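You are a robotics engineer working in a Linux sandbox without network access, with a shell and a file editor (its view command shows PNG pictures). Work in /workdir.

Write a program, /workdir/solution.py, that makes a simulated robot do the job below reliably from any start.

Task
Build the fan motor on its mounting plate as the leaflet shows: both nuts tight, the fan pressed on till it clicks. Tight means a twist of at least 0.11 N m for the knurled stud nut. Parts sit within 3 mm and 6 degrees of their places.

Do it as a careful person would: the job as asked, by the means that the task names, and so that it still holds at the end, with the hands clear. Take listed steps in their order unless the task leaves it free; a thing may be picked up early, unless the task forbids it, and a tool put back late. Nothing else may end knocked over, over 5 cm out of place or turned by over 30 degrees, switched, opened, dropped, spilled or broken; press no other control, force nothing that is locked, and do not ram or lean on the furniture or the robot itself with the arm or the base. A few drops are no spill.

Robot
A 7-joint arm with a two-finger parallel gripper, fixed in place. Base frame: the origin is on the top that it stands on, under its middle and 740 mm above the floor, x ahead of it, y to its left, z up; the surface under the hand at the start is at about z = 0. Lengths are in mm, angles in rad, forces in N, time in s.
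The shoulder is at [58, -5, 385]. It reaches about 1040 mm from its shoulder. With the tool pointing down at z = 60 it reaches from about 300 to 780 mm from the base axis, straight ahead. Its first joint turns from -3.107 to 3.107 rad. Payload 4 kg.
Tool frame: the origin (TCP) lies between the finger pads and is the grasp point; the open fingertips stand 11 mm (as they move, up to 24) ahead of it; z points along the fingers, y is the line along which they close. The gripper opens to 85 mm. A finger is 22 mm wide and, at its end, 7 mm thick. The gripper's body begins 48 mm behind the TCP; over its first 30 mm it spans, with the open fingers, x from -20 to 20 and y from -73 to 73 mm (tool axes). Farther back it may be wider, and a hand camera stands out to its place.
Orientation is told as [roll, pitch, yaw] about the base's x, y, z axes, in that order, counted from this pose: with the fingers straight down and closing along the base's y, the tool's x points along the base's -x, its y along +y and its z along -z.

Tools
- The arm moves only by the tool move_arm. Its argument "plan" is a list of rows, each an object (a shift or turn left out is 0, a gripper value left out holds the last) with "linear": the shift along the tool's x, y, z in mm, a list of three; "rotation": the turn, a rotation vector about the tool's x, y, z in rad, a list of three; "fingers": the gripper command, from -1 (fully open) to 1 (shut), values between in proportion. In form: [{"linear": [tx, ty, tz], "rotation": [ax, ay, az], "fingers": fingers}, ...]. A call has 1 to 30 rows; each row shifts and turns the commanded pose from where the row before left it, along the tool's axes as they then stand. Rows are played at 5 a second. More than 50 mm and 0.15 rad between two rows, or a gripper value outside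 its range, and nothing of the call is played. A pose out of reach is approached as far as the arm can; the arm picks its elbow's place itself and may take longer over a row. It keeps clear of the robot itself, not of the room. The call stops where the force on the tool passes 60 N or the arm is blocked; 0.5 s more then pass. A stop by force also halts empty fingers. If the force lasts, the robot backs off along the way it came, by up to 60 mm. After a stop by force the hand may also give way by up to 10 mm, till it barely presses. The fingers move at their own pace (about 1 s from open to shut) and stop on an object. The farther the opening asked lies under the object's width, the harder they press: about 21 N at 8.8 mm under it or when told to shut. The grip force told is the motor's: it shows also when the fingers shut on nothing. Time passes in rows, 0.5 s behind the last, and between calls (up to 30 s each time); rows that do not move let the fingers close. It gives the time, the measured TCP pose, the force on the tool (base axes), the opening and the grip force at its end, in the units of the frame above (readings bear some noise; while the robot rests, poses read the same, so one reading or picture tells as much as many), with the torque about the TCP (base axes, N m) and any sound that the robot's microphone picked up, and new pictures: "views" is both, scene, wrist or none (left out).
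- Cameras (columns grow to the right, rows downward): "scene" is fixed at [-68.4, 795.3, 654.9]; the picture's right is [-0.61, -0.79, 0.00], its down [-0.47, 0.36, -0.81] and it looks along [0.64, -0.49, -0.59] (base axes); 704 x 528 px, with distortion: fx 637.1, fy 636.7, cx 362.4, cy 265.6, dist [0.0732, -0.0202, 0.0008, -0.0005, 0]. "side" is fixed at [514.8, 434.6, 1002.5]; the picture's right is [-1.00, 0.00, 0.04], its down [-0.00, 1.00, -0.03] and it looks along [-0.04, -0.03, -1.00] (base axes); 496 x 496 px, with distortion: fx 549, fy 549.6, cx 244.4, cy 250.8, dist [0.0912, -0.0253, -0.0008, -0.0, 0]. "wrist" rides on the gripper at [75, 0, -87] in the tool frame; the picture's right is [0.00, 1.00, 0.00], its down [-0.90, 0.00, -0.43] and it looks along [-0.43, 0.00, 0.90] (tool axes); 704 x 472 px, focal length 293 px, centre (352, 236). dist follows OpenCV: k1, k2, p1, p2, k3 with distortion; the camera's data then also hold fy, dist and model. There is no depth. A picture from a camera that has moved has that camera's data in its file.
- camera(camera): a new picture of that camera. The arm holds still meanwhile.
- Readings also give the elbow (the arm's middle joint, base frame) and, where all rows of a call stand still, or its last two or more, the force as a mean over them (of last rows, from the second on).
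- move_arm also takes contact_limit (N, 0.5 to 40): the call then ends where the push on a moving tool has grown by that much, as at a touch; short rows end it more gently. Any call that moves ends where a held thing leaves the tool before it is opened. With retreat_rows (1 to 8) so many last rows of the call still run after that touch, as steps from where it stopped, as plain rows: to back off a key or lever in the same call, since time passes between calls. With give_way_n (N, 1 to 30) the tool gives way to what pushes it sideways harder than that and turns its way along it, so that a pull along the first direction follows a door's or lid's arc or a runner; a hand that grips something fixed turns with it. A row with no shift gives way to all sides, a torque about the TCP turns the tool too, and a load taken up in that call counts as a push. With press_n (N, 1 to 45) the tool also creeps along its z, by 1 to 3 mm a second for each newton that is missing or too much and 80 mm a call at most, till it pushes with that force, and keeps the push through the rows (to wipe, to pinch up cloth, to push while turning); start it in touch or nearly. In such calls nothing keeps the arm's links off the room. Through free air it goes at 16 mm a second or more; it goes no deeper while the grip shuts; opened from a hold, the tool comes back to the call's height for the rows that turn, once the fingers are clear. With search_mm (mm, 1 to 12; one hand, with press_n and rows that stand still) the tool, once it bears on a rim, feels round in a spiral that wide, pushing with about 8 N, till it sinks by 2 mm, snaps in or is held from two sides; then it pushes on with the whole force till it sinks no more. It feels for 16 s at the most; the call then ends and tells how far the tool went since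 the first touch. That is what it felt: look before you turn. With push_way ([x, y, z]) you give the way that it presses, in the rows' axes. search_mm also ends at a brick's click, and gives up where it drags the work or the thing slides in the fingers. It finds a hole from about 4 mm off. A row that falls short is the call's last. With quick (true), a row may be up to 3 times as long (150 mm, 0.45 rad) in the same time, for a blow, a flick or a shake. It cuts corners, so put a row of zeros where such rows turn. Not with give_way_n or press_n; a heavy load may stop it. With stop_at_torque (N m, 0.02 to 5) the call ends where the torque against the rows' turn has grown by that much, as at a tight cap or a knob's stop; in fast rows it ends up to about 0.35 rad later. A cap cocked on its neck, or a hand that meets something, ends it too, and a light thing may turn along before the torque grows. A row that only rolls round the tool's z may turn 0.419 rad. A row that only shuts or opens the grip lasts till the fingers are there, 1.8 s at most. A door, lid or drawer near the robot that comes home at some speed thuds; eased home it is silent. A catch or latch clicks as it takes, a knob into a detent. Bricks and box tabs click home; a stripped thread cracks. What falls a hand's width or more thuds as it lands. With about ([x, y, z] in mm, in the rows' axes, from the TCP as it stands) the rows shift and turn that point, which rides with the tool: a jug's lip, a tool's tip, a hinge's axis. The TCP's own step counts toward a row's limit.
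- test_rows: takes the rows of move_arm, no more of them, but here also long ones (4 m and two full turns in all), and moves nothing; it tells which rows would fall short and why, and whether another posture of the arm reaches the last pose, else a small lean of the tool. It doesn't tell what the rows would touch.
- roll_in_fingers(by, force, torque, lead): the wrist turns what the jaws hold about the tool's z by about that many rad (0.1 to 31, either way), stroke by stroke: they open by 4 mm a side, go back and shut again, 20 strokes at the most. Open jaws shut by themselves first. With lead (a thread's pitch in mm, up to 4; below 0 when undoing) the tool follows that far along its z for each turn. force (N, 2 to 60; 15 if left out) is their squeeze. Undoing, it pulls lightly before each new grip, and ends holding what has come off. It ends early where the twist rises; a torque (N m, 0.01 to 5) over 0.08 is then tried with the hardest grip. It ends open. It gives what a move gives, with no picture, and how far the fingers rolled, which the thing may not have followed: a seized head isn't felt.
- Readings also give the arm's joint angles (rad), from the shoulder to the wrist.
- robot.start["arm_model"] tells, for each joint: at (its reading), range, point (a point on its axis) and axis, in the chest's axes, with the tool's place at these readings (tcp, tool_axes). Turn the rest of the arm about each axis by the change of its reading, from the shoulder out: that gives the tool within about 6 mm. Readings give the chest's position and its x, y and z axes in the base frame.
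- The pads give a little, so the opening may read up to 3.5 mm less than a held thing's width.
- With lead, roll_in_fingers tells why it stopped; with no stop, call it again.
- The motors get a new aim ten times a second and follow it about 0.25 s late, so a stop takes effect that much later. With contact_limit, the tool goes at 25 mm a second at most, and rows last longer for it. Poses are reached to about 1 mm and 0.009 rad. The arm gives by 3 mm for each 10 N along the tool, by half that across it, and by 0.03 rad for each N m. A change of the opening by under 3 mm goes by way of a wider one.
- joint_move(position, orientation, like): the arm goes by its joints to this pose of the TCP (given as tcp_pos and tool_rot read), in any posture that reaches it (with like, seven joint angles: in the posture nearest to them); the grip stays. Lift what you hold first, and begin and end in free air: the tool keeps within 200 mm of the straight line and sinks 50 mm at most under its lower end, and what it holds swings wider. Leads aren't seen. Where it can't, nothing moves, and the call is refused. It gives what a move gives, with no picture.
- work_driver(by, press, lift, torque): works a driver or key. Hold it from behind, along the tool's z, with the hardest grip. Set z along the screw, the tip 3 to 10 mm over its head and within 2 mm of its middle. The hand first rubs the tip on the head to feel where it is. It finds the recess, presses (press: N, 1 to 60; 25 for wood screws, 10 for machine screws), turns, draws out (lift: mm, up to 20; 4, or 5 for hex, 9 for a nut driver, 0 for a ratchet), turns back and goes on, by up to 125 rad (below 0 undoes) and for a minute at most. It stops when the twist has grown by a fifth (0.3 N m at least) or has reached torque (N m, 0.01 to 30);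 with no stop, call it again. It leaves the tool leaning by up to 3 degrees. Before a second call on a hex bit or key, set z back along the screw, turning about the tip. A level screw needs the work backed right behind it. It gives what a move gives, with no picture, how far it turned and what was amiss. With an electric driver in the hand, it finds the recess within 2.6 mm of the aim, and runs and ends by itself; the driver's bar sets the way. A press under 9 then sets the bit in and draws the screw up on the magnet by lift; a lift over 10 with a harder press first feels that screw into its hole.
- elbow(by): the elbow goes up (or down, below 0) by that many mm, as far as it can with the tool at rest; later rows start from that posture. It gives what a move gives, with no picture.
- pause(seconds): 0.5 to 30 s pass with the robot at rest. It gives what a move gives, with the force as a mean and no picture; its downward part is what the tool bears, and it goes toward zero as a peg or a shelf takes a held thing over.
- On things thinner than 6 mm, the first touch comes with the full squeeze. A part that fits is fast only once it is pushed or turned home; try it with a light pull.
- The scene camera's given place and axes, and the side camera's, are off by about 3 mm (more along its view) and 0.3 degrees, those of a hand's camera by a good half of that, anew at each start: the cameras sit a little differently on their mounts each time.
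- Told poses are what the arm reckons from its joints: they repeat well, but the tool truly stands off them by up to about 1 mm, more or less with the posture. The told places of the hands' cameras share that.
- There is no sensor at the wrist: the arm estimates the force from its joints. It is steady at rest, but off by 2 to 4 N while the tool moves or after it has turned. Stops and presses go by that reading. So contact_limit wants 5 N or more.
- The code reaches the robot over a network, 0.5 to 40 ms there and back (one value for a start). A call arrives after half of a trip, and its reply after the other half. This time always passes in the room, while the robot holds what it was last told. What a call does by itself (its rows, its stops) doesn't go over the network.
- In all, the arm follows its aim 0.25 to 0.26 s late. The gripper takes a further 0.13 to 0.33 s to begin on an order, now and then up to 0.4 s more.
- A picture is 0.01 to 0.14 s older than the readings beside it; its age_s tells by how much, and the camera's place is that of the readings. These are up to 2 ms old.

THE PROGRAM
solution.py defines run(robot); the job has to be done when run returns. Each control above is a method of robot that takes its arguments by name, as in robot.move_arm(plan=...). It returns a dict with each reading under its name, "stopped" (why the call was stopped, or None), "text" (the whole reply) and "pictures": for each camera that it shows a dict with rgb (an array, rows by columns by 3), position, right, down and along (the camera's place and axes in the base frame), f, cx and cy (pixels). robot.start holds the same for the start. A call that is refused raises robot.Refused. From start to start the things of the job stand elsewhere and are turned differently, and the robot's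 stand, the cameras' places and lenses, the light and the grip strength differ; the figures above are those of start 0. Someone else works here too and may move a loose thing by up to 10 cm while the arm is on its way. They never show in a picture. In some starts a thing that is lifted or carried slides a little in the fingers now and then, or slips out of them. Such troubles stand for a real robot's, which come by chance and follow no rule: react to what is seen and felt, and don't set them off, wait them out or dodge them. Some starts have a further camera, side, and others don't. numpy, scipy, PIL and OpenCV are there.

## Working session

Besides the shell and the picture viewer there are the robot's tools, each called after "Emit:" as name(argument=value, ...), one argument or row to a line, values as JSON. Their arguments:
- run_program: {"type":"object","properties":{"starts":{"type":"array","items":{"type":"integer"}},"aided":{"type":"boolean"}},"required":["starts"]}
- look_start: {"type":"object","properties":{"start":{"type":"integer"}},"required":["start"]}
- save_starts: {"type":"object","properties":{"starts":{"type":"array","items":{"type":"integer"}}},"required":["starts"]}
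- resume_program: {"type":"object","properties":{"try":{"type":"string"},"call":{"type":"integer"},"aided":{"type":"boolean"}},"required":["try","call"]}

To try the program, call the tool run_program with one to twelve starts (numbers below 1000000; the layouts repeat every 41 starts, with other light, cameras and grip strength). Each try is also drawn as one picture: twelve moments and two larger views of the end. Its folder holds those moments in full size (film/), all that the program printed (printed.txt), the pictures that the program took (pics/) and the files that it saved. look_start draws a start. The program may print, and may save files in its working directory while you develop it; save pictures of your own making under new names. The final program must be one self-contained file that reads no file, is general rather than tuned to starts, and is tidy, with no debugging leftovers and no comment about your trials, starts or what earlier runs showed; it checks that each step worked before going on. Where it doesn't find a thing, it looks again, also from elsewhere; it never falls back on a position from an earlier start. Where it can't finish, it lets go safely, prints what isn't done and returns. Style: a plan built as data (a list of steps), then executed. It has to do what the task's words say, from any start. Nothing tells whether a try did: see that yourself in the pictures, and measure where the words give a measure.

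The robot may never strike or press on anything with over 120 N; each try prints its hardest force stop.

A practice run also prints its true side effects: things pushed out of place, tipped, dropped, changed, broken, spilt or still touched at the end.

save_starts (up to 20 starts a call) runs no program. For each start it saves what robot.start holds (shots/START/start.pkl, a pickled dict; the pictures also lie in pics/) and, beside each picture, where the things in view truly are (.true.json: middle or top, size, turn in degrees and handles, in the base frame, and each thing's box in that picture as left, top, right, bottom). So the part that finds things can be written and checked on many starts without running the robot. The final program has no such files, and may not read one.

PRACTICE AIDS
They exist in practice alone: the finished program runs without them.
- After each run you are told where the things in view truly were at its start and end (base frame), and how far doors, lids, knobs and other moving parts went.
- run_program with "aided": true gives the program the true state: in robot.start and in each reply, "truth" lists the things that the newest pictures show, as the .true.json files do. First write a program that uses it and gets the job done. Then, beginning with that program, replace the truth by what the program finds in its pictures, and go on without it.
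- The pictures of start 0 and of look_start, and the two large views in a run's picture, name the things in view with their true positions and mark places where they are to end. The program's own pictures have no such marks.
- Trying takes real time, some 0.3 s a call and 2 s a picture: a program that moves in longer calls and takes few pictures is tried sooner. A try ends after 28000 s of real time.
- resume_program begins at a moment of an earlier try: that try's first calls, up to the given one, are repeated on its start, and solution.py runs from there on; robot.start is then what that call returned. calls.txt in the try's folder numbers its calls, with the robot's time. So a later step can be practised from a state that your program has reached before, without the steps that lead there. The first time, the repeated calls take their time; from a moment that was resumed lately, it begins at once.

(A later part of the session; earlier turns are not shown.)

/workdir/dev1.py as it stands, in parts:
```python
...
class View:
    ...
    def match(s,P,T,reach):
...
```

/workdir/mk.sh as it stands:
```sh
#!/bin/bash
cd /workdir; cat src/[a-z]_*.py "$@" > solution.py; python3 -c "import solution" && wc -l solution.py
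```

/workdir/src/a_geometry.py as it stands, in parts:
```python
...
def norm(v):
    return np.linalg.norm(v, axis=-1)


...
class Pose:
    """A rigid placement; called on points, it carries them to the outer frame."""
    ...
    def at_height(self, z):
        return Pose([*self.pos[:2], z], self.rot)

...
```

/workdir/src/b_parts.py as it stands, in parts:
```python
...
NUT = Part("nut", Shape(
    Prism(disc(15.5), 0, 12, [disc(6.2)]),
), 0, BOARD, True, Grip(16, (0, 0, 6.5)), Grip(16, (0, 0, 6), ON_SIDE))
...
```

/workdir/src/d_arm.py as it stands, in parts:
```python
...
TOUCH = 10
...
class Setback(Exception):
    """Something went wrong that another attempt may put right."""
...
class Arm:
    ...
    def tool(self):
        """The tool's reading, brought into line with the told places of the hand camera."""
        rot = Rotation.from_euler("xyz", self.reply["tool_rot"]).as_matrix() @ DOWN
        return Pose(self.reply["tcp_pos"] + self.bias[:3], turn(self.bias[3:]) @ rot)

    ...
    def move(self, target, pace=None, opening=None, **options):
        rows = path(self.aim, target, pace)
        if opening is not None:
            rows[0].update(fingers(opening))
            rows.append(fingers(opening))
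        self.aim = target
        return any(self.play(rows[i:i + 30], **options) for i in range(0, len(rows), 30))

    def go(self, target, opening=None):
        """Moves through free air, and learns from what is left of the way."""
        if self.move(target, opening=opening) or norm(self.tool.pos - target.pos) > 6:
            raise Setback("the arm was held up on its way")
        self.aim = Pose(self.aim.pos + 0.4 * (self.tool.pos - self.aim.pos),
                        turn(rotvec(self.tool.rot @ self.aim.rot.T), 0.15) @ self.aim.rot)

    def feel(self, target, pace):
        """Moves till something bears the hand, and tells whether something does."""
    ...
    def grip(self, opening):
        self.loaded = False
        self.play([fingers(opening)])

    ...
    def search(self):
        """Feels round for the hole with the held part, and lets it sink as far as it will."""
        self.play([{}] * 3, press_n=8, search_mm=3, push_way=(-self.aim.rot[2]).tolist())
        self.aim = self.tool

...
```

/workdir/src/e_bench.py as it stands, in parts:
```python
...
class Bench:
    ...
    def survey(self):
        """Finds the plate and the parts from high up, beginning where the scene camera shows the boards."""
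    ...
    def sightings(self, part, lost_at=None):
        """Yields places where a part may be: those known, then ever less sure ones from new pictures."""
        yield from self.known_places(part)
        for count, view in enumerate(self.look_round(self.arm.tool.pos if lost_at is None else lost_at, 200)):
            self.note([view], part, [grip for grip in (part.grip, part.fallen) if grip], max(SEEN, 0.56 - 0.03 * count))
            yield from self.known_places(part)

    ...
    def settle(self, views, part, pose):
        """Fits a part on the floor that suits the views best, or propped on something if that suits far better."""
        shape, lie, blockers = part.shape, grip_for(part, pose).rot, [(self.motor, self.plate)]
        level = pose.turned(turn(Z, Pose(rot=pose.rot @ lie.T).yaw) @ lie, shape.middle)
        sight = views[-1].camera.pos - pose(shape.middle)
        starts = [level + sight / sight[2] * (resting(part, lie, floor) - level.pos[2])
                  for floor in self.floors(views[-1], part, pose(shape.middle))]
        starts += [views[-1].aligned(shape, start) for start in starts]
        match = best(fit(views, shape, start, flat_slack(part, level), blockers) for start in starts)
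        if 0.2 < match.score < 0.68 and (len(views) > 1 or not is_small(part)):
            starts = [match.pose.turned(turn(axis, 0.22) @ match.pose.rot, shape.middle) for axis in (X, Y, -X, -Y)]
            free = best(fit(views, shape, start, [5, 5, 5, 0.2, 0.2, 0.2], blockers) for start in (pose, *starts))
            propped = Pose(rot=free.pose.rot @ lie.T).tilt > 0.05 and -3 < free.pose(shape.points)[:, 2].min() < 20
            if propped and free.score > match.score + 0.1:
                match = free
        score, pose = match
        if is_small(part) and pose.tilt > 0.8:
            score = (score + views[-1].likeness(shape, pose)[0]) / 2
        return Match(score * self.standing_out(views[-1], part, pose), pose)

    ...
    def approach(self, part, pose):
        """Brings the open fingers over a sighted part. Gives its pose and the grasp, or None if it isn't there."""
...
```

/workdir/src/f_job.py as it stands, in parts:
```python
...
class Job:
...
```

```bash
cd /workdir && for s in 34 9 31; do echo == $s; cat runs/021_start$s/sum.txt; done; grep -c SEARCH runs/021_*/sum.txt
```

```text
== 34
 cal 0.80 [0.  0.7 0.7] [439.7 302.6   0. ] bias [-0.3 -0.9 -0. ] [-0.6 -0.3  0.6]
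46 0bracket A0.84(-0.1 -0.8 0.0) H0.67(0.1 -0.6 0.9)s-0.7 P0.87(-0.0 -1.2 F1 
113 1spacer A0.82(-1.9 -1.3 2.9)T5 H0.52(-1.9 -1.1 3.5)s-0.5 P0.81(-0.2 -1.2 SEARCH
185 1spacer
189 1spacer P0.83(-0.2 -1.2 S0.82 0.1
190 2spacer A0.76(0.2 -0.8 0.0) H0.58(-0.2 -1.4 1.0)s-0.9 P0.81(0.7 -0.7 F1 
241 3frame A0.72(0.0 -1.3 0.0) H0.70(0.4 -0.7 1.0)s-1.2 P0.83(0.3 -1.3 F1 
278 4coil A0.53(-0.2 -1.0 0.0) H0.77(0.5 -0.5 1.0)s-1.1 P0.81(0.3 -1.4 F0  P0.79(0.1 -1.5 S0.84 0.6
316 5rotor A0.86(0.4 -0.6 -0.0) H0.77(0.9 -1.4 0.7)s-0.7 P0.86(-0.2 -1.3 F1 
370 6spacer A0.78(-1.6 -0.4 2.5)T3 H0.57(-1.5 -0.8 3.0)s-0.8 P0.78(-0.1 -1.2 SEARCH F1 
418 7spacer A0.76(0.5 -0.6 0.0) H0.60(0.2 -1.2 0.5)s-0.9 P0.88(0.6 -1.1 F1 
465 8bracket A0.77(0.2 -1.5 0.0) H0.66(0.7 -0.6 0.6)s-1.0 P0.76(0.2 -1.0 F1 
504 9nut A0.86(-1.3 -0.7 2.9)T4 H0.55(1.4 -1.4 3.7)s-0.5 P0.78(0.3 -1.3 F0  P0.79(0.2 -1.0 S0.86 0.0
564 10nut_tighten P0.75(-0.4 -0.5 94.06/60/6 93.32/62/8 92.30/61/10 91.91/58/10 90.59/66/12 90.14/59/13 89.43/64/14 89.17/61/-9 89.23/58/-11
807 11nut A0.81(0.6 -1.1 0.0) H0.51(-0.5 -0.9 1.1)s-0.9 P0.79(-0.6 -1.3 F1 
860 12nut_tighten P0.80(-0.3 -0.4 93.63/63/6 93.06/67/7 92.30/66/9 91.94/62/10 91.04/69/12 90.36/65/14 89.49/62/16 89.11/64/-12 89.40/61/-14
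1096 13fan A0.81(0.3 -1.4 0.0) H0.79(0.1 -0.5 0.5)s-1.4 P0.49(-0.1 -1.1
1126 13fan H0.78(-0.3 -1.1 1.2)s-0.0 P0.84(0.3 -1.3 F0  P0.73(-0.1 -1.4 S0.80 1.0
1158 14fan_press
== 9
 cal 0.81 [ 0.4  0.4 -3. ] [439.8 302.6  -0.2] bias [-0.3 -0.6  0.1] [-1.4 -1.7 -0.8]
43 0bracket A0.84(0.5 -1.3 0.0) H0.69(-0.6 -0.7 1.4)s-1.1 P0.86(0.2 -1.1 F1 
110 1spacer A0.81(0.3 -1.1 0.0) H0.69(-0.1 -0.7 0.2)s-0.6 P0.86(-0.1 -1.2 F1 
160 2spacer A0.86(0.1 -0.9 0.0) H0.75(-0.4 -1.4 1.0)s-0.8 P0.83(0.1 -1.4 F1 
209 3frame A0.80(-0.1 -1.0 0.0) H0.73(-0.4 -0.2 0.6)s-0.9 P0.80(0.3 -1.2 F1 
245 4coil A0.67(-0.4 -0.9 0.0) H0.72(0.2 -1.0 0.3)s-0.6 P0.81(0.2 -1.8 F0  P0.79(0.2 -1.8 S0.65 -0.1
283 5rotor A0.90(0.8 -1.5 0.0) H0.71(0.8 -1.0 0.3)s-0.9 P0.84(0.4 -0.9 F1 
337 6spacer A0.86(-1.1 -1.0 2.8)T4 H0.74(-1.2 -1.1 1.8)s0.7 P0.78(0.1 -1.3 SEARCH F1 
393 7spacer A0.78(0.1 -0.7 0.0) H0.73(0.3 -1.0 0.7)s-0.6 P0.70(0.6 -1.4 F1 
435 8bracket A0.79(0.2 -1.0 0.0) H0.70(0.5 -1.4 0.8)s2.4 P0.76(0.4 -1.4 F1 
473 9nut A0.86(0.1 -1.3 0.0) H0.56(-1.4 -1.2 -0.1)s-0.4 P0.79(-0.0 -0.9 SEARCH F1 
523 10nut_tighten P0.75(-0.1 -0.9 93.55/64/-3 92.72/67/-1 92.00/63/1 91.34/66/3 90.47/67/6 89.66/65/7 89.08/69/10 88.75/68/-27 88.87/71/-29
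757 11nut A0.75(0.3 -0.9 0.0) H0.58(-1.3 -1.2 -0.5)s-0.1 P0.74(-0.0 -1.4 F1 
813 12nut_tighten P0.80(0.2 -0.5 93.44/60/-3 92.70/63/0 91.99/64/0 91.39/56/1 90.33/66/3 89.66/65/5 88.79/66/8 88.61/65/-30 89.08/64/-31
1046 13fan A0.71(-0.4 -0.7 0.0) H0.77(0.2 -1.2 0.9)s-1.3 P0.80(0.5 -0.9 F1 
1099 14fan_press
== 31
 cal 0.77 [ 0.2  0.1 -3.1] [440.3 303.6  -0.2] bias [ 0.6 -0.2 -0.1] [ 0.9  0.1 -1. ]
42 0bracket A0.74(0.1 -0.0 0.0) H0.69(0.1 0.1 1.2)s-1.9 P0.90(0.8 0.0 F1 
109 1spacer A0.75(0.4 0.1 0.0) H0.87(0.2 -0.9 0.7)s-0.6 P0.85(0.2 -0.1 F1 
159 2spacer A0.86(0.1 -0.3 0.0) H0.89(1.0 -1.0 1.0)s-0.6 P0.88(1.2 -0.5 F1 
210 3frame A0.72(0.5 -0.2 0.0) H0.74(-0.0 -0.6 1.4)s-1.1 P0.89(0.6 -0.4 F1 
247 4coil A0.59(0.6 0.0 0.0) H0.73(-0.0 0.1 0.9)s-0.9 P0.80(0.6 -0.4 F0  P0.75(0.6 -0.4 S0.77 0.1
285 5rotor A0.83(1.0 -0.4 -0.0) H0.77(0.6 -0.2 1.1)s-0.6 P0.82(1.0 0.2 F1 
340 6spacer A0.71(1.1 -0.4 0.0) H0.85(0.3 -0.8 0.2)s-0.8 P0.83(0.5 -0.1 F1 
386 7spacer A0.77(0.7 -0.8 0.0) H0.91(0.1 -0.9 1.4)s-1.1 P0.81(0.7 -0.3 F1 
432 8bracket A0.76(0.8 -0.1 0.0) H0.50(1.1 -0.5 1.1)s-1.1 P0.85(0.9 -0.2 F1 
469 9nut A0.91(0.7 -0.1 0.0) H0.60(1.1 0.0 0.6)s0.6 P0.78(0.7 0.2 F1 
516 10nut_tighten P0.71(0.1 0.4 93.12/72/-8 92.23/69/-5 91.78/69/-4 90.62/71/-2 90.14/71/0 89.12/70/1 88.59/69/2 88.30/74/-36 88.25/74/-38
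754 11nut A0.78(0.5 -0.0 0.0)
797 11nut P0.89(0.9 0.1 S0.18 -0.0
runs/021_start14/sum.txt:2
runs/021_start15/sum.txt:0
runs/021_start16/sum.txt:0
runs/021_start26/sum.txt:0
runs/021_start27/sum.txt:1
runs/021_start28/sum.txt:1
runs/021_start30/sum.txt:0
runs/021_start31/sum.txt:0
runs/021_start32/sum.txt:0
runs/021_start33/sum.txt:0
runs/021_start34/sum.txt:2
runs/021_start9/sum.txt:2
```

```bash
cd /workdir && grep -n "=====" runs/021_start34/trace.txt | head; awk '/===== 1spacer/{f=1} /===== 2spacer/{f=0} f' runs/021_start34/trace.txt | cut -c1-420; grep -o "[0-9]*[a-z]* A[^ ]* [^ ]* [^ ]*T[0-9]*" runs/021_*/sum.txt
```

```text
23:===== 0bracket_mount
48:===== 1spacer_mount
76:===== 1spacer_mount
81:===== 1spacer_mount
84:===== 2spacer_mount
109:===== 3frame_mount
134:===== 4coil_mount
161:===== 5rotor_mount
188:===== 6spacer_mount
213:===== 7spacer_mount
===== 1spacer_mount
43 114.7 6  [324.1, 301.2, 164.8] [0.0, 0.002, -0.005] e [-0.2 -0.5 -0.2] F [0.8, 0.2, -2.3] [0.04, 0.15, -0.11] w 84.8 0.1 
44 pic 1spacer_mount#9
46 124.0 4  [302.8, 301.8, 164.8] [0.0, -0.002, 0.003] e [-0.8  0.2 -0.2] F [0.8, 0.1, -1.8] [0.0, 0.06, -0.19] w 23.7 0.0 
47 125.6 5  [302.6, 301.7, 68.6] [-0.002, 0.0, 0.002] e [-1.   0.1  0.1] F [0.4, 0.3, -1.6] [-0.1, 0.16, -0.12] w 23.7 0.0 
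48 pic 1spacer_mount#10
50 134.6 4  [303.0, 301.8, 69.0] [0.004, 0.077, 0.003] e [-0.1  0.2  0.5] F [-0.1, -0.2, -1.0] [0.02, 0.0, -0.02] w 23.7 0.1 
51 136.5 7 {'contact_limit': 10} [303.5, 301.8, 37.0] [0.002, 0.079, 0.003] e [ 0.4  0.2 -0.9] F [0.2, -0.7, 0.6] [0.1, 0.05, 0.01] w 23.7 0.0 
52 137.6 1  [303.4, 301.7, 38.2] [0.002, 0.077, 0.003] e [0.3 0.1 0.3] F [0.0, -0.7, -0.2] [0.07, 0.03, -0.03] w 12.8 22.5 
53 139.2 5  [304.1, 301.6, 62.5] [0.002, 0.077, 0.003] e [ 1.  -0.  -0.4] F [0.1, 0.6, -1.6] [-0.08, 0.03, 0.02] w 12.8 22.6 
54 140.5 4  [304.0, 301.7, 166.9] [-0.002, 0.082, 0.002] e [ 0.9  0.1 -0.5] F [0.1, -0.4, -2.1] [-0.09, 0.03, 0.0] w 12.8 22.7 
56 143.5 6  [469.1, 302.9, 167.0] [0.002, -0.007, 0.007] e [ 0.5 -0.8 -0.4] F [-0.9, 0.8, -0.8] [-0.19, -0.14, -0.14] w 12.8 23.2 
57 144.7 3  [468.8, 304.1, 145.3] [0.0, -0.007, 0.007] e [ 0.2  0.4 -0.1] F [0.2, 0.3, 0.2] [-0.01, 0.12, 0.06] w 12.8 23.2 
58 pic 1spacer_mount#11
59 146.2 3  [468.4, 304.6, 139.6] [0.0, -0.007, 0.007] e [ 0.   0.8 -0.3] F [0.4, -0.8, 1.0] [0.06, 0.16, 0.05] w 12.8 22.7 
60 147.3 3  [468.6, 303.6, 137.0] [0.0, -0.007, 0.007] e [ 0.2 -0.2  0.1] F [-0.5, -0.8, 0.5] [0.03, 0.01, -0.02] w 12.8 22.4 
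61 148.0 1 {'contact_limit': 10} [467.8, 304.2, 133.5] [0.0, -0.007, 0.007] e [-0.6  0.4 -0.4] F [0.1, -0.2, -0.6] [0.02, 0.08, 0.02] w 12.8 22.8 
62 149.9 7  [470.0, 303.8, 132.6] [0.002, -0.012, 0.005] e [1.6 0.  5.7] F [0.7, -1.0, 8.6] [-0.08, -0.1, 0.01] w 12.8 22.8 
63 150.7 1  [468.2, 303.7, 131.2] [0.0, -0.005, 0.007] e [-0.2 -0.1 -0.2] F [-0.1, 0.4, -1.8] [0.0, -0.17, -0.01] w 12.8 22.7 
64 174.8 3 {'press_n': 8, 'search_mm': 3, 'push_way': [0.007684880585722007, -2.3456846314669435e-06, 0.9999704708664543]} [466.7, 304.2, 62.5] [-0.002, -0.012, -0.018] e [ -1.7   0.4 -68.9] F [0.5, -3.9, 8.6] [-0.2, -0.05, -0.09] w 12.8 22.8 ['the tool went since the first touch: [-0.6, 0.6, -1.1]']
65 176.7 7 {'contact_limit': 10} [467.0, 304.6, 59.0] [-0.004, -0.014, 0.021] e [0.2 0.5 2.6] F [1.1, -4.2, 15.4] [-0.25, 0.02, 0.09] w 12.8 23.1 
66 177.4 1  [467.0, 304.6, 59.0] [-0.004, -0.014, 0.021] e [0.2 0.5 0. ] F [2.0, -3.3, 11.3] [-0.25, -0.01, 0.14] w 12.8 22.4 
67 179.0 1  [467.3, 304.3, 59.0] [-0.004, -0.014, 0.019] e [0.5 0.2 0. ] F [0.4, 1.0, 0.7] [-0.16, 0.16, 0.04] w 17.9 0.1 
68 180.1 3  [463.1, 306.7, 74.6] [0.003, -0.007, 0.021] e [-3.7  2.6 -4.4] F [1.1, 0.2, -1.7] [0.09, 0.23, -0.05] w 17.6 0.0 
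69 181.4 4  [464.3, 306.6, 160.0] [0.003, -0.009, 0.019] e [-2.5  2.5 -5. ] F [-0.9, 1.3, -0.2] [-0.13, 0.03, 0.01] w 17.6 0.0 
70 182.4 2  [464.3, 306.9, 155.4] [0.002, -0.007, 0.019] e [-2.5  2.8 -4.6] F [-0.7, 1.1, 2.3] [-0.05, -0.07, 0.09] w 17.6 0.0 
71 183.5 1  [464.3, 306.9, 155.3] [0.002, -0.007, 0.019] e [-2.5  2.8 -4.7] F [-0.5, 1.2, 2.3] [-0.1, -0.01, 0.07] w 22.7 0.0 
72 184.6 3  [464.1, 306.6, 175.4] [0.003, -0.007, 0.019] e [-2.7  2.5 -4.6] F [0.5, 0.3, -1.5] [0.0, 0.12, -0.09] w 22.7 0.0 
===== 1spacer_mount
73 186.4 4  [466.2, 306.8, 160.0] [0.002, 0.004, 0.019] e [-2.8  3.1 -5. ] F [-0.2, 0.1, 0.4] [-0.04, 0.06, 0.11] w 85.1 0.1 
74 187.4 2  [465.9, 306.2, 155.2] [0.002, 0.005, 0.019] e [-3.1  2.5 -4.8] F [0.5, 0.3, 1.2] [-0.06, 0.13, 0.07] w 85.1 0.0 
75 188.1 1  [466.1, 306.1, 155.5] [0.002, 0.004, 0.019] e [-2.9  2.4 -4.5] F [0.2, 0.3, 1.0] [-0.02, 0.1, 0.05] w 85.1 0.0 
76 189.2 3  [466.4, 306.3, 175.8] [0.002, 0.004, 0.019] e [-2.6  2.6 -4.2] F [1.0, 0.3, -1.3] [-0.08, 0.28, 0.1] w 85.1 0.1 
===== 1spacer_mount
77 190.5 4  [466.4, 306.2, 160.7] [0.002, 0.004, 0.019] e [-2.6  2.5 -4.3] F [0.0, 0.3, 2.0] [0.07, 0.03, 0.19] w 85.1 0.0 
78 pic 1spacer_mount#12
runs/021_start27/sum.txt:1spacer A0.85(-0.9 -0.8 3.4)T2
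runs/021_start27/sum.txt:7spacer A0.89(0.3 -0.7 3.3)T3
runs/021_start34/sum.txt:1spacer A0.82(-1.9 -1.3 2.9)T5
runs/021_start34/sum.txt:6spacer A0.78(-1.6 -0.4 2.5)T3
runs/021_start34/sum.txt:9nut A0.86(-1.3 -0.7 2.9)T4
runs/021_start9/sum.txt:6spacer A0.86(-1.1 -1.0 2.8)T4
```

```bash
cd /workdir && for s in 31 16 30; do echo == $s; grep -B5 -A2 -m1 "left the tool" runs/021_start$s/trace.txt | cut -c1-330; done
```

```text
== 31
457 779.9 4  [249.8, 369.3, 69.0] [0.002, -0.004, 0.004] e [-0.  -1.   0.5] F [-3.8, 2.3, 0.6] [-0.48, -0.44, 0.68] w 26.4 0.0 
458 781.8 7 {'contact_limit': 10} [249.5, 370.9, 35.0] [0.0, -0.002, 0.004] e [-0.3  0.6  0. ] F [0.5, -0.7, -0.5] [0.08, 0.14, -0.14] w 26.4 0.0 
459 783.1 1  [249.5, 370.8, 34.9] [0.0, -0.002, 0.004] e [-0.3  0.5 -0.1] F [0.4, -1.0, -0.3] [0.03, 0.12, -0.14] w 15.6 39.3 
460 784.6 5  [249.9, 371.1, 60.3] [0.002, -0.002, 0.002] e [0.1 0.8 0.3] F [0.9, -1.1, -2.1] [0.0, 0.13, -0.23] w 15.6 39.8 
461 786.0 4  [249.9, 370.5, 167.6] [0.0, -0.002, 0.004] e [0.1 0.2 0.7] F [0.1, -2.5, -1.3] [0.11, -0.05, -0.2] w 15.6 39.3 
463 794.1 30  [397.3, 311.4, 166.5] [0.0, -0.004, -2.875] e [-13.4   6.6  -0.2] F [2.7, -2.7, 0.0] [0.44, 0.42, -0.67] w 0.0 32.3 ['heard: thud', 'stopped in row 30: the held thing left the tool; the commanded pose is now the measured one']
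464 794.8 1  [397.2, 311.3, 166.3] [0.0, -0.004, -2.875] e [-0.1 -0.1 -0.2] F [3.0, -2.6, 0.2] [0.4, 0.46, -0.68] w 0.0 32.2 ['heard: thud']
465 795.9 1  [397.2, 311.3, 166.3] [0.0, -0.004, -2.875] e [-0.1 -0.1 -0.2] F [2.9, -2.4, 0.3] [0.41, 0.48, -0.7] w 10.8 0.0 ['heard: thud, thud, thud, thud']
== 16
456 781.8 4  [216.0, 394.1, 68.4] [0.0, 0.0, -0.002] e [-0.5 -0.5 -0. ] F [2.2, 2.7, 1.8] [-0.04, -0.02, 0.54] w 26.7 0.1 
457 783.7 7 {'contact_limit': 10} [216.8, 394.8, 34.8] [0.0, 0.0, -0.002] e [ 0.3  0.2 -0.1] F [-1.4, 0.3, 0.8] [-0.05, -0.04, 0.15] w 26.7 0.1 
458 785.1 1  [216.9, 394.9, 34.6] [0.0, 0.0, -0.002] e [ 0.4  0.3 -0.3] F [-0.6, 0.0, 1.2] [-0.02, 0.06, 0.17] w 16.1 38.8 
459 786.6 5  [216.1, 394.3, 60.7] [0.0, -0.002, -0.002] e [-0.4 -0.3  0.8] F [0.3, 0.8, -1.0] [-0.16, 0.09, 0.05] w 16.1 38.6 
460 787.9 4  [216.9, 394.2, 167.1] [0.0, 0.0, -0.002] e [ 0.4 -0.4  0.5] F [0.4, 0.0, -0.1] [0.0, 0.1, -0.09] w 16.1 39.3 
462 792.5 30  [269.9, 369.9, 165.8] [-0.005, 0.002, -0.842] e [-141.3   64.8   -0.7] F [0.3, -1.8, -0.5] [0.02, 0.33, -0.18] w 0.0 31.2 ['heard: thud', 'stopped in row 15: the held thing left the tool; the commanded pose is now the measured one']
463 793.3 1  [269.4, 370.1, 165.9] [-0.006, 0.002, -0.839] e [-0.5  0.2  0.1] F [-0.6, -1.0, -0.1] [-0.11, 0.16, -0.18] w 0.0 30.9 
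464 794.4 1  [269.4, 370.1, 165.8] [-0.006, 0.002, -0.839] e [-0.5  0.2  0. ] F [-0.4, -0.6, 0.0] [-0.15, 0.18, -0.18] w 10.8 0.1 
== 30
101 214.6 5  [720.0, 273.7, 65.7] [-0.005, 0.0, -0.131] e [-0.7  0.1 -0.7] F [0.7, -1.1, 1.2] [0.4, 0.08, -0.08] w 52.5 0.0 
102 pic 3frame_mount#16
104 217.5 4  [720.2, 273.8, 66.2] [-0.005, 0.0, -0.131] e [-0.5  0.2 -0.2] F [0.3, -1.1, 1.0] [0.34, -0.07, -0.12] w 52.5 0.1 
105 219.4 7 {'contact_limit': 10} [720.8, 273.5, 33.3] [-0.005, 0.0, -0.131] e [ 0.1 -0.1 -0.1] F [-0.9, -0.1, -0.6] [-0.09, 0.0, 0.07] w 52.5 0.0 
106 221.2 1  [721.0, 273.6, 33.5] [-0.005, 0.0, -0.134] e [ 0.3 -0.   0.1] F [-0.3, 0.0, -0.7] [-0.04, -0.03, 0.01] w 42.2 43.9 
107 223.7 5  [721.0, 273.8, 58.4] [-0.003, 0.0, -0.136] e [0.3 0.2 0. ] F [0.7, -0.9, -0.5] [0.06, 0.18, 0.15] w 0.0 31.5 ['stopped in row 5: the held thing left the tool; the commanded pose is now the measured one']
108 224.4 1  [721.0, 273.9, 58.5] [-0.003, 0.0, -0.136] e [0.  0.1 0.1] F [0.8, -1.1, -0.5] [0.07, 0.18, 0.17] w 0.0 30.6 
109 225.5 1  [721.0, 273.9, 58.5] [-0.003, 0.0, -0.136] e [0.  0.1 0.1] F [0.9, -1.1, -0.4] [0.18, 0.19, 0.13] w 10.7 0.0 
```

```bash
cd /workdir; for s in 14 28; do echo == $s; cat runs/021_start$s/sum.txt; done; grep -h "tighten" runs/021_start{26,27,32,33,15,16}/sum.txt
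```

```text
== 14
 cal 0.77 [-0.9 -1.6 -4.1] [440.8 305.5   0.1] bias [-0.  1. -0.] [ 0.4 -0.2 -0.7]
43 0bracket A0.58(0.4 1.1 0.0) H0.68(0.7 0.9 0.2)s-0.7 P0.86(1.3 1.5 F1 
109 1spacer A0.69(0.5 1.4 0.0) H0.68(0.3 1.0 0.8)s0.5 P0.84(0.9 1.5 F1 
160 2spacer A0.67(0.6 1.3 0.0) H0.75(-0.1 0.9 0.6)s-0.7 P0.84(1.2 1.2 SEARCH F1 
208 3frame A0.68(0.1 1.7 0.0) H0.68(0.6 1.4 1.3)s3.0 P0.88(1.1 1.2 F1 
245 4coil A0.67(0.7 1.3 0.0) H0.68(0.2 1.4 0.1)s-0.1 P0.74(0.7 1.5 F1 
280 5rotor A0.87(1.1 2.1 -0.0) H0.66(0.8 1.1 0.4)s-0.3 P0.91(0.6 1.7 F1 
328 6spacer A0.75(1.3 1.7 0.0) H0.70(0.1 1.4 1.2)s-0.8 P0.83(1.2 1.9 F1 
374 7spacer A0.77(1.5 1.4 0.0) H0.76(-0.1 1.1 1.2)s1.0 P0.79(1.3 1.4 F1 
415 8bracket A0.79(0.8 1.5 0.0) H0.65(1.2 0.7 0.2)s-0.9 P0.87(1.3 1.8 SEARCH F1 
453 9nut A0.82(1.4 1.0 0.0) H0.60(0.7 1.7 0.6)s-0.1 P0.76(1.4 2.0 F1 
503 10nut_tighten P0.71(1.0 1.7 93.67/66/-12 93.02/69/-9 92.24/70/-7 91.23/66/-5 90.69/71/-3 89.76/69/-1 89.26/64/1 89.25/63/-30
708 11nut A0.82(1.3 1.5 0.0) H0.57(0.1 2.0 0.7)s-0.0 P0.78(0.8 1.7 F1 
760 12nut_tighten P0.79(1.1 2.8 93.53/59/-11 92.65/64/-8 92.26/61/-6 91.43/53/-4 90.50/68/-1 89.85/62/0 89.19/65/2 89.15/63/-34 88.79/68/-35
990 13fan A0.82(2.1 -0.9 0.0) H0.77(1.7 -0.5 0.9)s-0.8 P0.91(1.0 2.3 F1 
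1032 14fan_press
== 28
 cal 0.81 [ 2.7 -0.5 -0.4] [441.5 303.1  -0. ] bias [ 0.4 -0.9 -0. ] [ 0.  -0.1  0.5]
47 0bracket A0.73(1.2 -0.3 0.0) H0.69(1.1 -0.1 0.8)s-1.2 P0.89(1.4 -0.4 F1 
113 1spacer A0.83(0.8 -0.3 0.0) H0.87(0.8 -1.0 0.7)s-1.0 P0.87(1.5 -0.9 F1 
161 2spacer A0.87(0.8 -0.7 0.0) H0.87(0.7 -0.3 1.2)s-1.2 P0.87(1.5 -0.6 F1 
212 3frame A0.71(1.5 -0.7 0.0) H0.72(1.2 -0.0 0.8)s-1.4 P0.88(1.6 -0.6 F1 
248 4coil A0.68(1.3 -0.4 0.0) H0.62(1.2 -0.9 0.5)s-1.0 P0.83(1.7 -1.0 F0  P0.78(1.7 -0.9 S0.71 0.7
285 5rotor A0.85(1.0 -0.1 -0.0) H0.77(1.4 -0.6 1.2)s-0.8 P0.93(1.6 -0.6 F1 
339 6spacer A0.81(1.3 0.6 0.0) H0.90(1.8 -0.2 0.0)s-0.4 P0.84(1.6 -0.7 F1 
381 7spacer A0.85(0.8 -0.2 0.0) H0.91(0.6 -0.1 0.8)s-0.9 P0.84(1.5 -0.7 F1 
428 8bracket A0.69(1.4 -0.9 0.0) H0.71(0.7 -0.8 0.7)s-1.1 P0.85(1.4 -0.5 F1 
466 9nut A0.80(1.5 0.1 0.0) H0.64(0.4 -0.9 0.1)s-0.4 P0.79(1.5 -1.0 SEARCH F1 
514 10nut_tighten P0.76(1.1 -0.4 93.50/63/7 92.89/60/8 91.95/61/9 90.92/61/10 90.36/63/11 89.62/66/13 88.84/57/15 88.54/60/-13 88.97/56/-15
744 11nut A0.84(1.7 0.5 0.0) H0.56(0.6 -1.0 0.8)s-0.3 P0.76(1.3 -0.7 F1 
797 12nut_tighten P0.85(1.3 0.1 93.01/64/7 92.67/56/8 91.77/62/10 90.93/63/11 90.32/71/13 89.58/57/13 88.53/64/14 88.97/62/-15 88.44/64/-17
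1027 13fan A0.83(1.2 0.3 0.0) H0.73(1.3 -0.6 0.4)s-0.2 P0.92(1.9 -0.8 F1 
1066 14fan_press
574 10nut_tighten P0.62(0.2 1.1 93.24/65/-3 92.71/66/-1 92.16/66/1 91.15/67/3 90.24/67/5 89.49/66/7 88.65/67/9 88.56/71/-29 88.79/62/-31
870 12nut_tighten P0.79(0.1 1.7 93.49/62/-2 92.58/64/-3 91.53/65/-1 91.04/63/1 90.75/67/3 89.66/59/5 88.84/63/7 88.87/64/-31 88.57/65/-32
543 10nut_tighten P0.71(0.6 -0.5 94.00/70/6 93.04/68/8 92.10/61/8 91.47/65/9 90.42/68/10 89.42/69/11 88.96/67/12 88.79/72/-10 89.06/69/-12
835 12nut_tighten P0.79(0.8 0.3 93.57/65/5 92.83/62/8 92.27/66/8 91.06/66/10 90.65/70/11 89.47/63/11 89.08/66/13 88.95/60/-14
528 10nut_tighten P0.69(-0.3 -0.9 93.10/72/9 92.38/74/12 91.85/71/13 91.14/69/13 89.99/67/13 89.60/70/13 88.34/72/15 88.27/72/-5 88.48/71/-7
818 12nut_tighten P0.68(-0.5 -0.0 93.10/68/10 92.15/71/11 91.41/63/11 90.92/59/12 89.69/68/13 89.12/63/14 88.78/63/15 88.07/64/-8 88.22/68/-9
516 10nut_tighten P0.71(-0.1 0.7 93.49/71/6 92.97/72/7 91.76/75/9 91.03/72/10 89.83/72/11 89.34/70/13 88.43/73/15 88.21/70/-20 88.54/72/-22
807 12nut_tighten P0.72(-0.4 1.2 92.80/63/6 92.23/68/7 91.68/63/8 90.57/67/9 89.88/68/10 88.92/67/11 88.42/68/13 88.63/67/-22
505 10nut_tighten P0.74(0.4 -2.2 93.54/66/-9 93.11/64/-7 92.19/68/-4 91.29/65/-2 90.40/67/-1 90.11/63/2 88.96/63/4 88.92/67/-34 88.84/64/-36
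796 12nut_tighten P0.72(0.3 -2.0 93.57/63/-9 93.13/62/-6 91.70/66/-6 91.33/63/-5 90.62/69/-3 90.00/58/-1 88.96/61/1 88.89/61/-37 88.55/62/-39
521 10nut_tighten P0.66(0.4 0.4 93.82/68/7 92.59/64/9 92.09/68/10 91.24/68/11 90.44/67/12 89.91/68/13 88.87/67/14 88.43/68/-17 88.47/68/-18
```

```bash
cd /workdir && cat > t22.py <<'E'
import re,glob,numpy as np
for d in sorted(glob.glob('runs/0{19,20,21}_*'.replace('{19,20,21}','[12][901]'))):
    try: T=open(d+'/trace.txt').read()
    except: continue
    for blk in T.split('===== ')[1:]:
        if 'tighten' not in blk.split('\n')[0]: continue
        ys=[float(m) for m in re.findall(r'NUT .*\] \[([-\d.]+)\]',blk)]
        L=[l for l in blk.split('\n') if re.match(r'\d+ [\d.]+ 4 ',l)]
        rec=[]
        for l in L:
            m=re.search(r'F \[(.*?)\] \[(.*?)\] w ([\d.]+) ([\d.]+)',l); tz=float(m[2].split(',')[2]); rec.append((tz,float(m[3]),float(m[4])))
        g=[r for r in rec if r[2]>5]
        if len(ys)>3: print(d[5:],'dyaw %.1f'%(ys[-1]-ys[0]),'turns',len(ys)-1,'F %.1f'%np.mean([r[2] for r in g[-4:]]),'tz free %.2f+-%.2f tight %.2f+-%.2f'%(np.mean([r[0] for r in g[4:22]]),np.std([r[0] for r in g[4:22]]),np.mean([r[0] for r in g[25:]]),np.std([r[0] for r in g[25:]])), 'diff %.2f'%(np.mean([r[0] for r in g[25:]])-np.mean([r[0] for r in g[4:22]])))
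E
python3 t22.py
```

```text
021_start14 dyaw -18.0 turns 7 F 25.8 tz free -0.04+-0.06 tight -0.00+-0.05 diff 0.04
021_start14 dyaw -24.0 turns 8 F 25.6 tz free 0.05+-0.05 tight 0.10+-0.06 diff 0.05
021_start15 dyaw -27.0 turns 8 F 30.5 tz free 0.12+-0.05 tight 0.19+-0.08 diff 0.07
021_start15 dyaw -30.0 turns 8 F 29.5 tz free -0.02+-0.07 tight -0.00+-0.04 diff 0.01
021_start16 dyaw -25.0 turns 8 F 29.9 tz free -0.03+-0.09 tight -0.00+-0.11 diff 0.03
021_start26 dyaw -28.0 turns 8 F 32.0 tz free -0.07+-0.09 tight 0.11+-0.04 diff 0.17
021_start26 dyaw -30.0 turns 8 F 30.2 tz free 0.03+-0.08 tight 0.13+-0.06 diff 0.10
021_start27 dyaw -18.0 turns 8 F 25.9 tz free 0.07+-0.05 tight 0.10+-0.06 diff 0.03
021_start27 dyaw -19.0 turns 7 F 25.8 tz free -0.01+-0.04 tight 0.02+-0.04 diff 0.04
021_start28 dyaw -22.0 turns 8 F 25.5 tz free -0.02+-0.06 tight -0.03+-0.04 diff -0.00
021_start28 dyaw -24.0 turns 8 F 25.4 tz free 0.01+-0.07 tight 0.05+-0.05 diff 0.04
021_start31 dyaw -30.0 turns 8 F 31.9 tz free 0.11+-0.08 tight 0.21+-0.09 diff 0.10
021_start32 dyaw -16.0 turns 8 F 24.6 tz free -0.10+-0.05 tight -0.09+-0.03 diff 0.01
021_start32 dyaw -19.0 turns 8 F 24.6 tz free 0.11+-0.06 tight 0.14+-0.07 diff 0.03
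021_start33 dyaw -28.0 turns 8 F 29.5 tz free -0.02+-0.05 tight 0.04+-0.07 diff 0.06
021_start33 dyaw -28.0 turns 7 F 31.4 tz free 0.01+-0.07 tight 0.07+-0.00 diff 0.06
021_start34 dyaw -17.0 turns 8 F 22.8 tz free 0.06+-0.05 tight 0.09+-0.05 diff 0.03
021_start34 dyaw -20.0 turns 8 F 22.7 tz free -0.01+-0.06 tight 0.05+-0.09 diff 0.05
021_start9 dyaw -26.0 turns 8 F 28.9 tz free -0.04+-0.09 tight 0.02+-0.10 diff 0.06
021_start9 dyaw -28.0 turns 8 F 29.0 tz free 0.10+-0.09 tight 0.14+-0.06 diff 0.05
```

```bash
cd /workdir && ls runs | head -40 | tr '\n' ' '; grep -l "roll_in_fingers" runs/*/calls.txt; grep -rhi "rolled\|twist" runs/*/printed.txt | cut -c1-300 | head -30
```

```text
004_start0 005_start0 006_start0 007_start0 008_start0 009_start0 010_start0 011_start0 012_start0 013_start1 013_start11 013_start12 013_start29 013_start3 013_start8 014_start10 014_start11 014_start13 014_start14 014_start2 014_start29 014_start34 014_start4 014_start5 014_start6 014_start7 014_start9 015_start15 015_start16 015_start17 015_start18 015_start19 015_start20 016_start20 017_start16 018_start20 019_start15 019_start16 019_start17 019_start18 runs/007_start0/calls.txt
runs/008_start0/calls.txt
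runs/009_start0/calls.txt
runs/010_start0/calls.txt
runs/011_start0/calls.txt
runs/012_start0/calls.txt
 275.1 roll       [410.9, 303.7, 122.2] e [-0.1 -0.3 -1.7] [   -2     0 -3137] F [-5.5, 3.5, -6.6] T [-0.36, -0.56, -0.07] w 25.2 0.2 ['mean force: [-5.53, 3.36, -6.63]', 'fingers rolled: 6.283', 'strokes: 3']
 306.8 roll       [410.7, 303.7, 120.8] e [-0.3 -0.3 -3.1] [   -8    -8 -3133] F [-5.0, 2.8, -6.5] T [-0.14, -0.47, -0.16] w 24.8 0.1 ['mean force: [-5.06, 2.74, -6.5]', 'fingers rolled: 6.283', 'strokes: 4']
 338.8 roll       [410.8, 304.0, 119.4] e [-0.1  0.2 -1.4] [-6 -3 -2] F [-5.7, 3.2, -6.3] T [-0.27, -0.62, -0.14] w 24.8 0.1 ['mean force: [-5.81, 3.22, -6.26]', 'fingers rolled: 6.283', 'strokes: 4']
 370.8 roll       [410.5, 303.8, 118.3] e [-0.4  0.  -2.5] [-2 -1 -3] F [-5.6, 2.9, -7.5] T [-0.26, -0.47, -0.18] w 24.8 0.1 ['mean force: [-5.77, 2.89, -7.44]', 'fingers rolled: 6.283', 'strokes: 4']
 402.7 roll       [411.1, 304.0, 117.5] e [ 0.2  0.2 -3.3] [-11  -2 -10] F [-5.7, 3.5, -7.4] T [-0.25, -0.38, -0.05] w 24.8 0.0 ['mean force: [-5.75, 3.43, -7.57]', 'fingers rolled: 6.283', 'strokes: 4']
 434.7 roll       [411.1, 304.0, 116.5] e [ 0.2  0.2 -4.3] [-11  -8  -9] F [-5.7, 2.7, -6.9] T [-0.32, -0.64, -0.05] w 24.8 0.1 ['mean force: [-5.74, 2.79, -6.84]', 'fingers rolled: 6.283', 'strokes: 4']
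 467.9 roll       [410.7, 304.0, 115.6] e [-0.2  0.2 -5.2] [ -9 -19 -14] F [-5.9, 3.3, -8.0] T [-0.37, -0.63, -0.05] w 24.1 0.1 ['mean force: [-6.03, 3.32, -7.96]', 'fingers rolled: 6.283', 'strokes: 4']
 514.3 roll       [410.4, 302.8, 116.1] e [-0.5 -1.  -4.7] [  -7    1 1196] F [-5.0, 2.3, -5.3] T [-0.27, -0.43, -0.11] w 24.8 0.1 ['mean force: [-4.9, 2.35, -5.42]', 'fingers rolled: 3.805', 'strokes: 6', 'stopped: the twist at the wrist rose to the torque asked for']
[{'name': 'knurled stud nut', 'centre': [411.0, 304.0, 94.0], 'size': [16.0, 16.0, 12.0], 'yaw': -155.0, 'tilt': 0, 'foot_top_z': [88.0, 100.0]}, {'name': 'knurled stud nut', 'centre': [275.0, 376.0, 14.0], 'size': [16.0, 16.0, 12.0], 'yaw': 164.0, 'tilt': 0, 'foot_top_z': [8.0, 20.0]}] the twist at
```

```bash
cd /workdir && grep -h roll_in runs/007_start0/calls.txt | cut -c1-200; for r in 008 009 010 011 012; do echo == $r; wc -l runs/${r}_start0/printed.txt; done; cut -c1-220 runs/011_start0/printed.txt | tail -40; cut -c1-220 runs/012_start0/printed.txt | tail -40
```

```text
223 275.1 s roll_in_fingers
225 306.8 s roll_in_fingers
== 008
20 runs/008_start0/printed.txt
== 009
68 runs/009_start0/printed.txt
== 010
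40 runs/010_start0/printed.txt
== 011
34 runs/011_start0/printed.txt
== 012
23 runs/012_start0/printed.txt
[0.02, -0.01, '|', 0.06, 0.05, 0.02, -0.02, '|', -0.06, -0.02, '|', -0.04, -0.04] [1.515, 1.517, 1.51, 1.482, 1.45] [0.8, -0.1, -0.3]
[-0.06, -0.13, '|', -0.11, -0.07, 0.03, -0.02, '|', -0.06, -0.09, '|', -0.1, -0.12] [1.564, 1.559, 1.55, 1.531, 1.492] [-0.3, -1.3, -1.3]
[-0.03, -0.08, '|', 0.0, -0.02, -0.01, -0.02, '|', -0.04, -0.07, '|', -0.12, -0.13] [1.642, 1.637, 1.632, 1.613, 1.573] [0.8, -0.5, -0.8]
[-0.18, -0.05, '|', -0.07, -0.01, 0.05, -0.02, '|', -0.07, -0.08, '|', -0.14, -0.15] [1.726, 1.719, 1.712, 1.695, 1.653] [0.5, 0.4, 0.4]
 565.5 at         [187.5, 311.4, 47.5] e [-0.5  0.4  0.1] [-2  0 -2] F [0.3, 0.3, -1.5] T [-0.07, -0.04, 0.07] w 30.0 0.2 
 566.7 shut       [187.5, 311.4, 47.5] e [-0.5  0.4  0.1] [ 0  0 -2] F [0.2, 0.6, -1.4] T [-0.12, -0.03, 0.06] w 18.1 21.1 ['mean force: [0.32, 0.4, -1.42]']
 574.7 hover      [440.1, 304.4, 169.6] e [0.1 0.4 1.2] [ 0  0 -2] F [1.7, -0.5, -1.5] T [-0.05, 0.23, 0.17] w 18.1 20.8 
[([438.0, 305.0, 143.0], 164.0, 0)]
124 125.4 [1.0, -0.4, -1.5] []
122 123.2 [0.4, -1.4, -1.4] []
120 121.8 [0.5, -0.7, -1.6] []
118 119.4 [0.6, -0.3, -1.9] []
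116 116.7 [0.8, -0.5, -1.0] []
114 115.7 [0.6, -0.5, -1.4] []
112 114.3 [0.6, -2.8, 2.2] ['heard: snap']
110 114.2 [0.3, -1.9, 5.5] []
[([439.0, 305.0, 127.0], 164.0, 1)]
[([438.0, 304.0, 127.0], 165.0, 0)]
114 115.2 [0.3, 0.4, -1.1] 0.0 []
112 113.6 [0.7, 0.6, 0.3] 0.0 []
110 113.6 [0.2, 0.3, 3.6] 0.0 []
108 113.5 [-0.1, -0.1, 9.0] 0.0 []
106 113.5 [-0.1, -0.4, 10.9] 0.0 []
104 113.5 [-0.5, -1.0, 14.5] 0.0 []
102 113.5 [-1.4, -1.8, 18.3] 0.0 []
100 113.5 [-1.2, -1.2, 22.5] 0.0 []
98 113.5 [-1.6, -2.1, 26.4] 0.0 []
96 113.5 [-2.1, -2.9, 30.0] 0.0 []
94 113.5 [-2.6, -3.8, 34.2] 0.0 []
92 113.4 [-3.1, -4.2, 37.4] 0.0 []
90 113.4 [-2.8, -4.3, 40.9] 0.0 []
88 113.4 [-3.4, -5.7, 44.7] 0.0 []
86 113.3 [-4.1, -6.4, 48.6] 0.0 []
[([438.0, 304.0, 127.0], 165.0, 0)]
0.08 [False, True, True, True] 0.565 [-0.5, 0.4, 0.5]
0.1 [False, False, True, True] 0.377 [0.1, -0.2, -0.8]
0.12 [True, True, False, False] 0.192 [-0.1, -0.5, 0.7]
0.14 [True, False, True, True] 0.035 [-0.8, 0.2, -0.3]
0.16 [True, False, False, False] -0.16 [-0.7, 0.6, -0.6]
0.18 [False, False, False, False] -0.403 [0.1, -0.3, 0.0]
0.21 [False, False, False, False] -0.644 [1.4, 3.7, -0.6]
0.25 [False, False, False, False] -0.885 [1.2, 1.5, -0.6]
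[-160.0]
undo -160.0 -159.0
undo -159.0 -156.0
undo -156.0 -114.0
undo -114.0 -45.0
5 3.4 [-83.0] -0.04
5 4.7 [-107.0] -0.03
5 4.0 [-109.0] -0.06
10 8.3 [-127.0] 0.02
10 8.1 [-129.0] -0.05
15 13.6 [-138.0] 0.0
15 13.1 [-141.0] -0.03
25 20.7 [-152.0] 0.01
25 18.2 [-153.0] -0.09
25 18.0 [-153.0] 0.08
```

```bash
cd /workdir && python3 - <<'E'
import re
p='src/d_arm.py'; s=open(p).read()
old=s[s.index('        if self.move(target, opening=opening) or norm'):s.index('        self.aim = Pose(self.aim.pos + 0.4')]
new='''        stopped = self.move(target, opening=opening)
        if not stopped and norm(self.tool.pos - target.pos) > 3:
            self.aim = self.tool
            stopped = self.move(target, contact_limit=2 * TOUCH)
        if stopped or norm(self.tool.pos - target.pos) > 6:
            raise Setback("the arm was held up on its way")
'''
s=s.replace(old,new); open(p,'w').write(s)
p='src/e_bench.py'; s=open(p).read()
s=s.replace('''            propped = Pose(rot=free.pose.rot @ lie.T).tilt > 0.05 and -3 < free.pose(shape.points)[:, 2].min() < 20
            if propped and free.score > match.score + 0.1:
''','''            propped = Pose(rot=free.pose.rot @ lie.T).tilt > max(0.05, 4.5 / norm(shape.size))
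            if propped and -3 < free.pose(shape.points)[:, 2].min() < 20 and free.score > match.score + 0.1:
''')
open(p,'w').write(s)
E
cat > exp_ax.py <<'E'

def _ax(robot):
    job=Job(robot); arm,bench=job.arm,job.bench; bench.survey(); part=NUT
    pose,grasp=next(filter(None,(bench.approach(part,p) for p in bench.sightings(part))))
    for rep in range(2):
        arm.feel(grasp+3.5*Z,5); arm.grip(0); z0=arm.tool.pos[2]; f0=arm.reply['ft_force'][2]; out=[]
        for k in range(7):
            arm.move(arm.aim+(-1.5)*Z,pace=1.5); out.append('%.1f:%.0f'%(z0-arm.tool.pos[2],arm.reply['ft_force'][2]-f0))
        print(arm.reply['finger_force'],' '.join(out))
        arm.move(arm.aim.at_height(arm.tool.pos[2]),pace=5); arm.grip(26); arm.move(grasp+20*Z)
_run=_ax
E
./mk.sh hook.py exp_ax.py
```

```text
1259 solution.py
```

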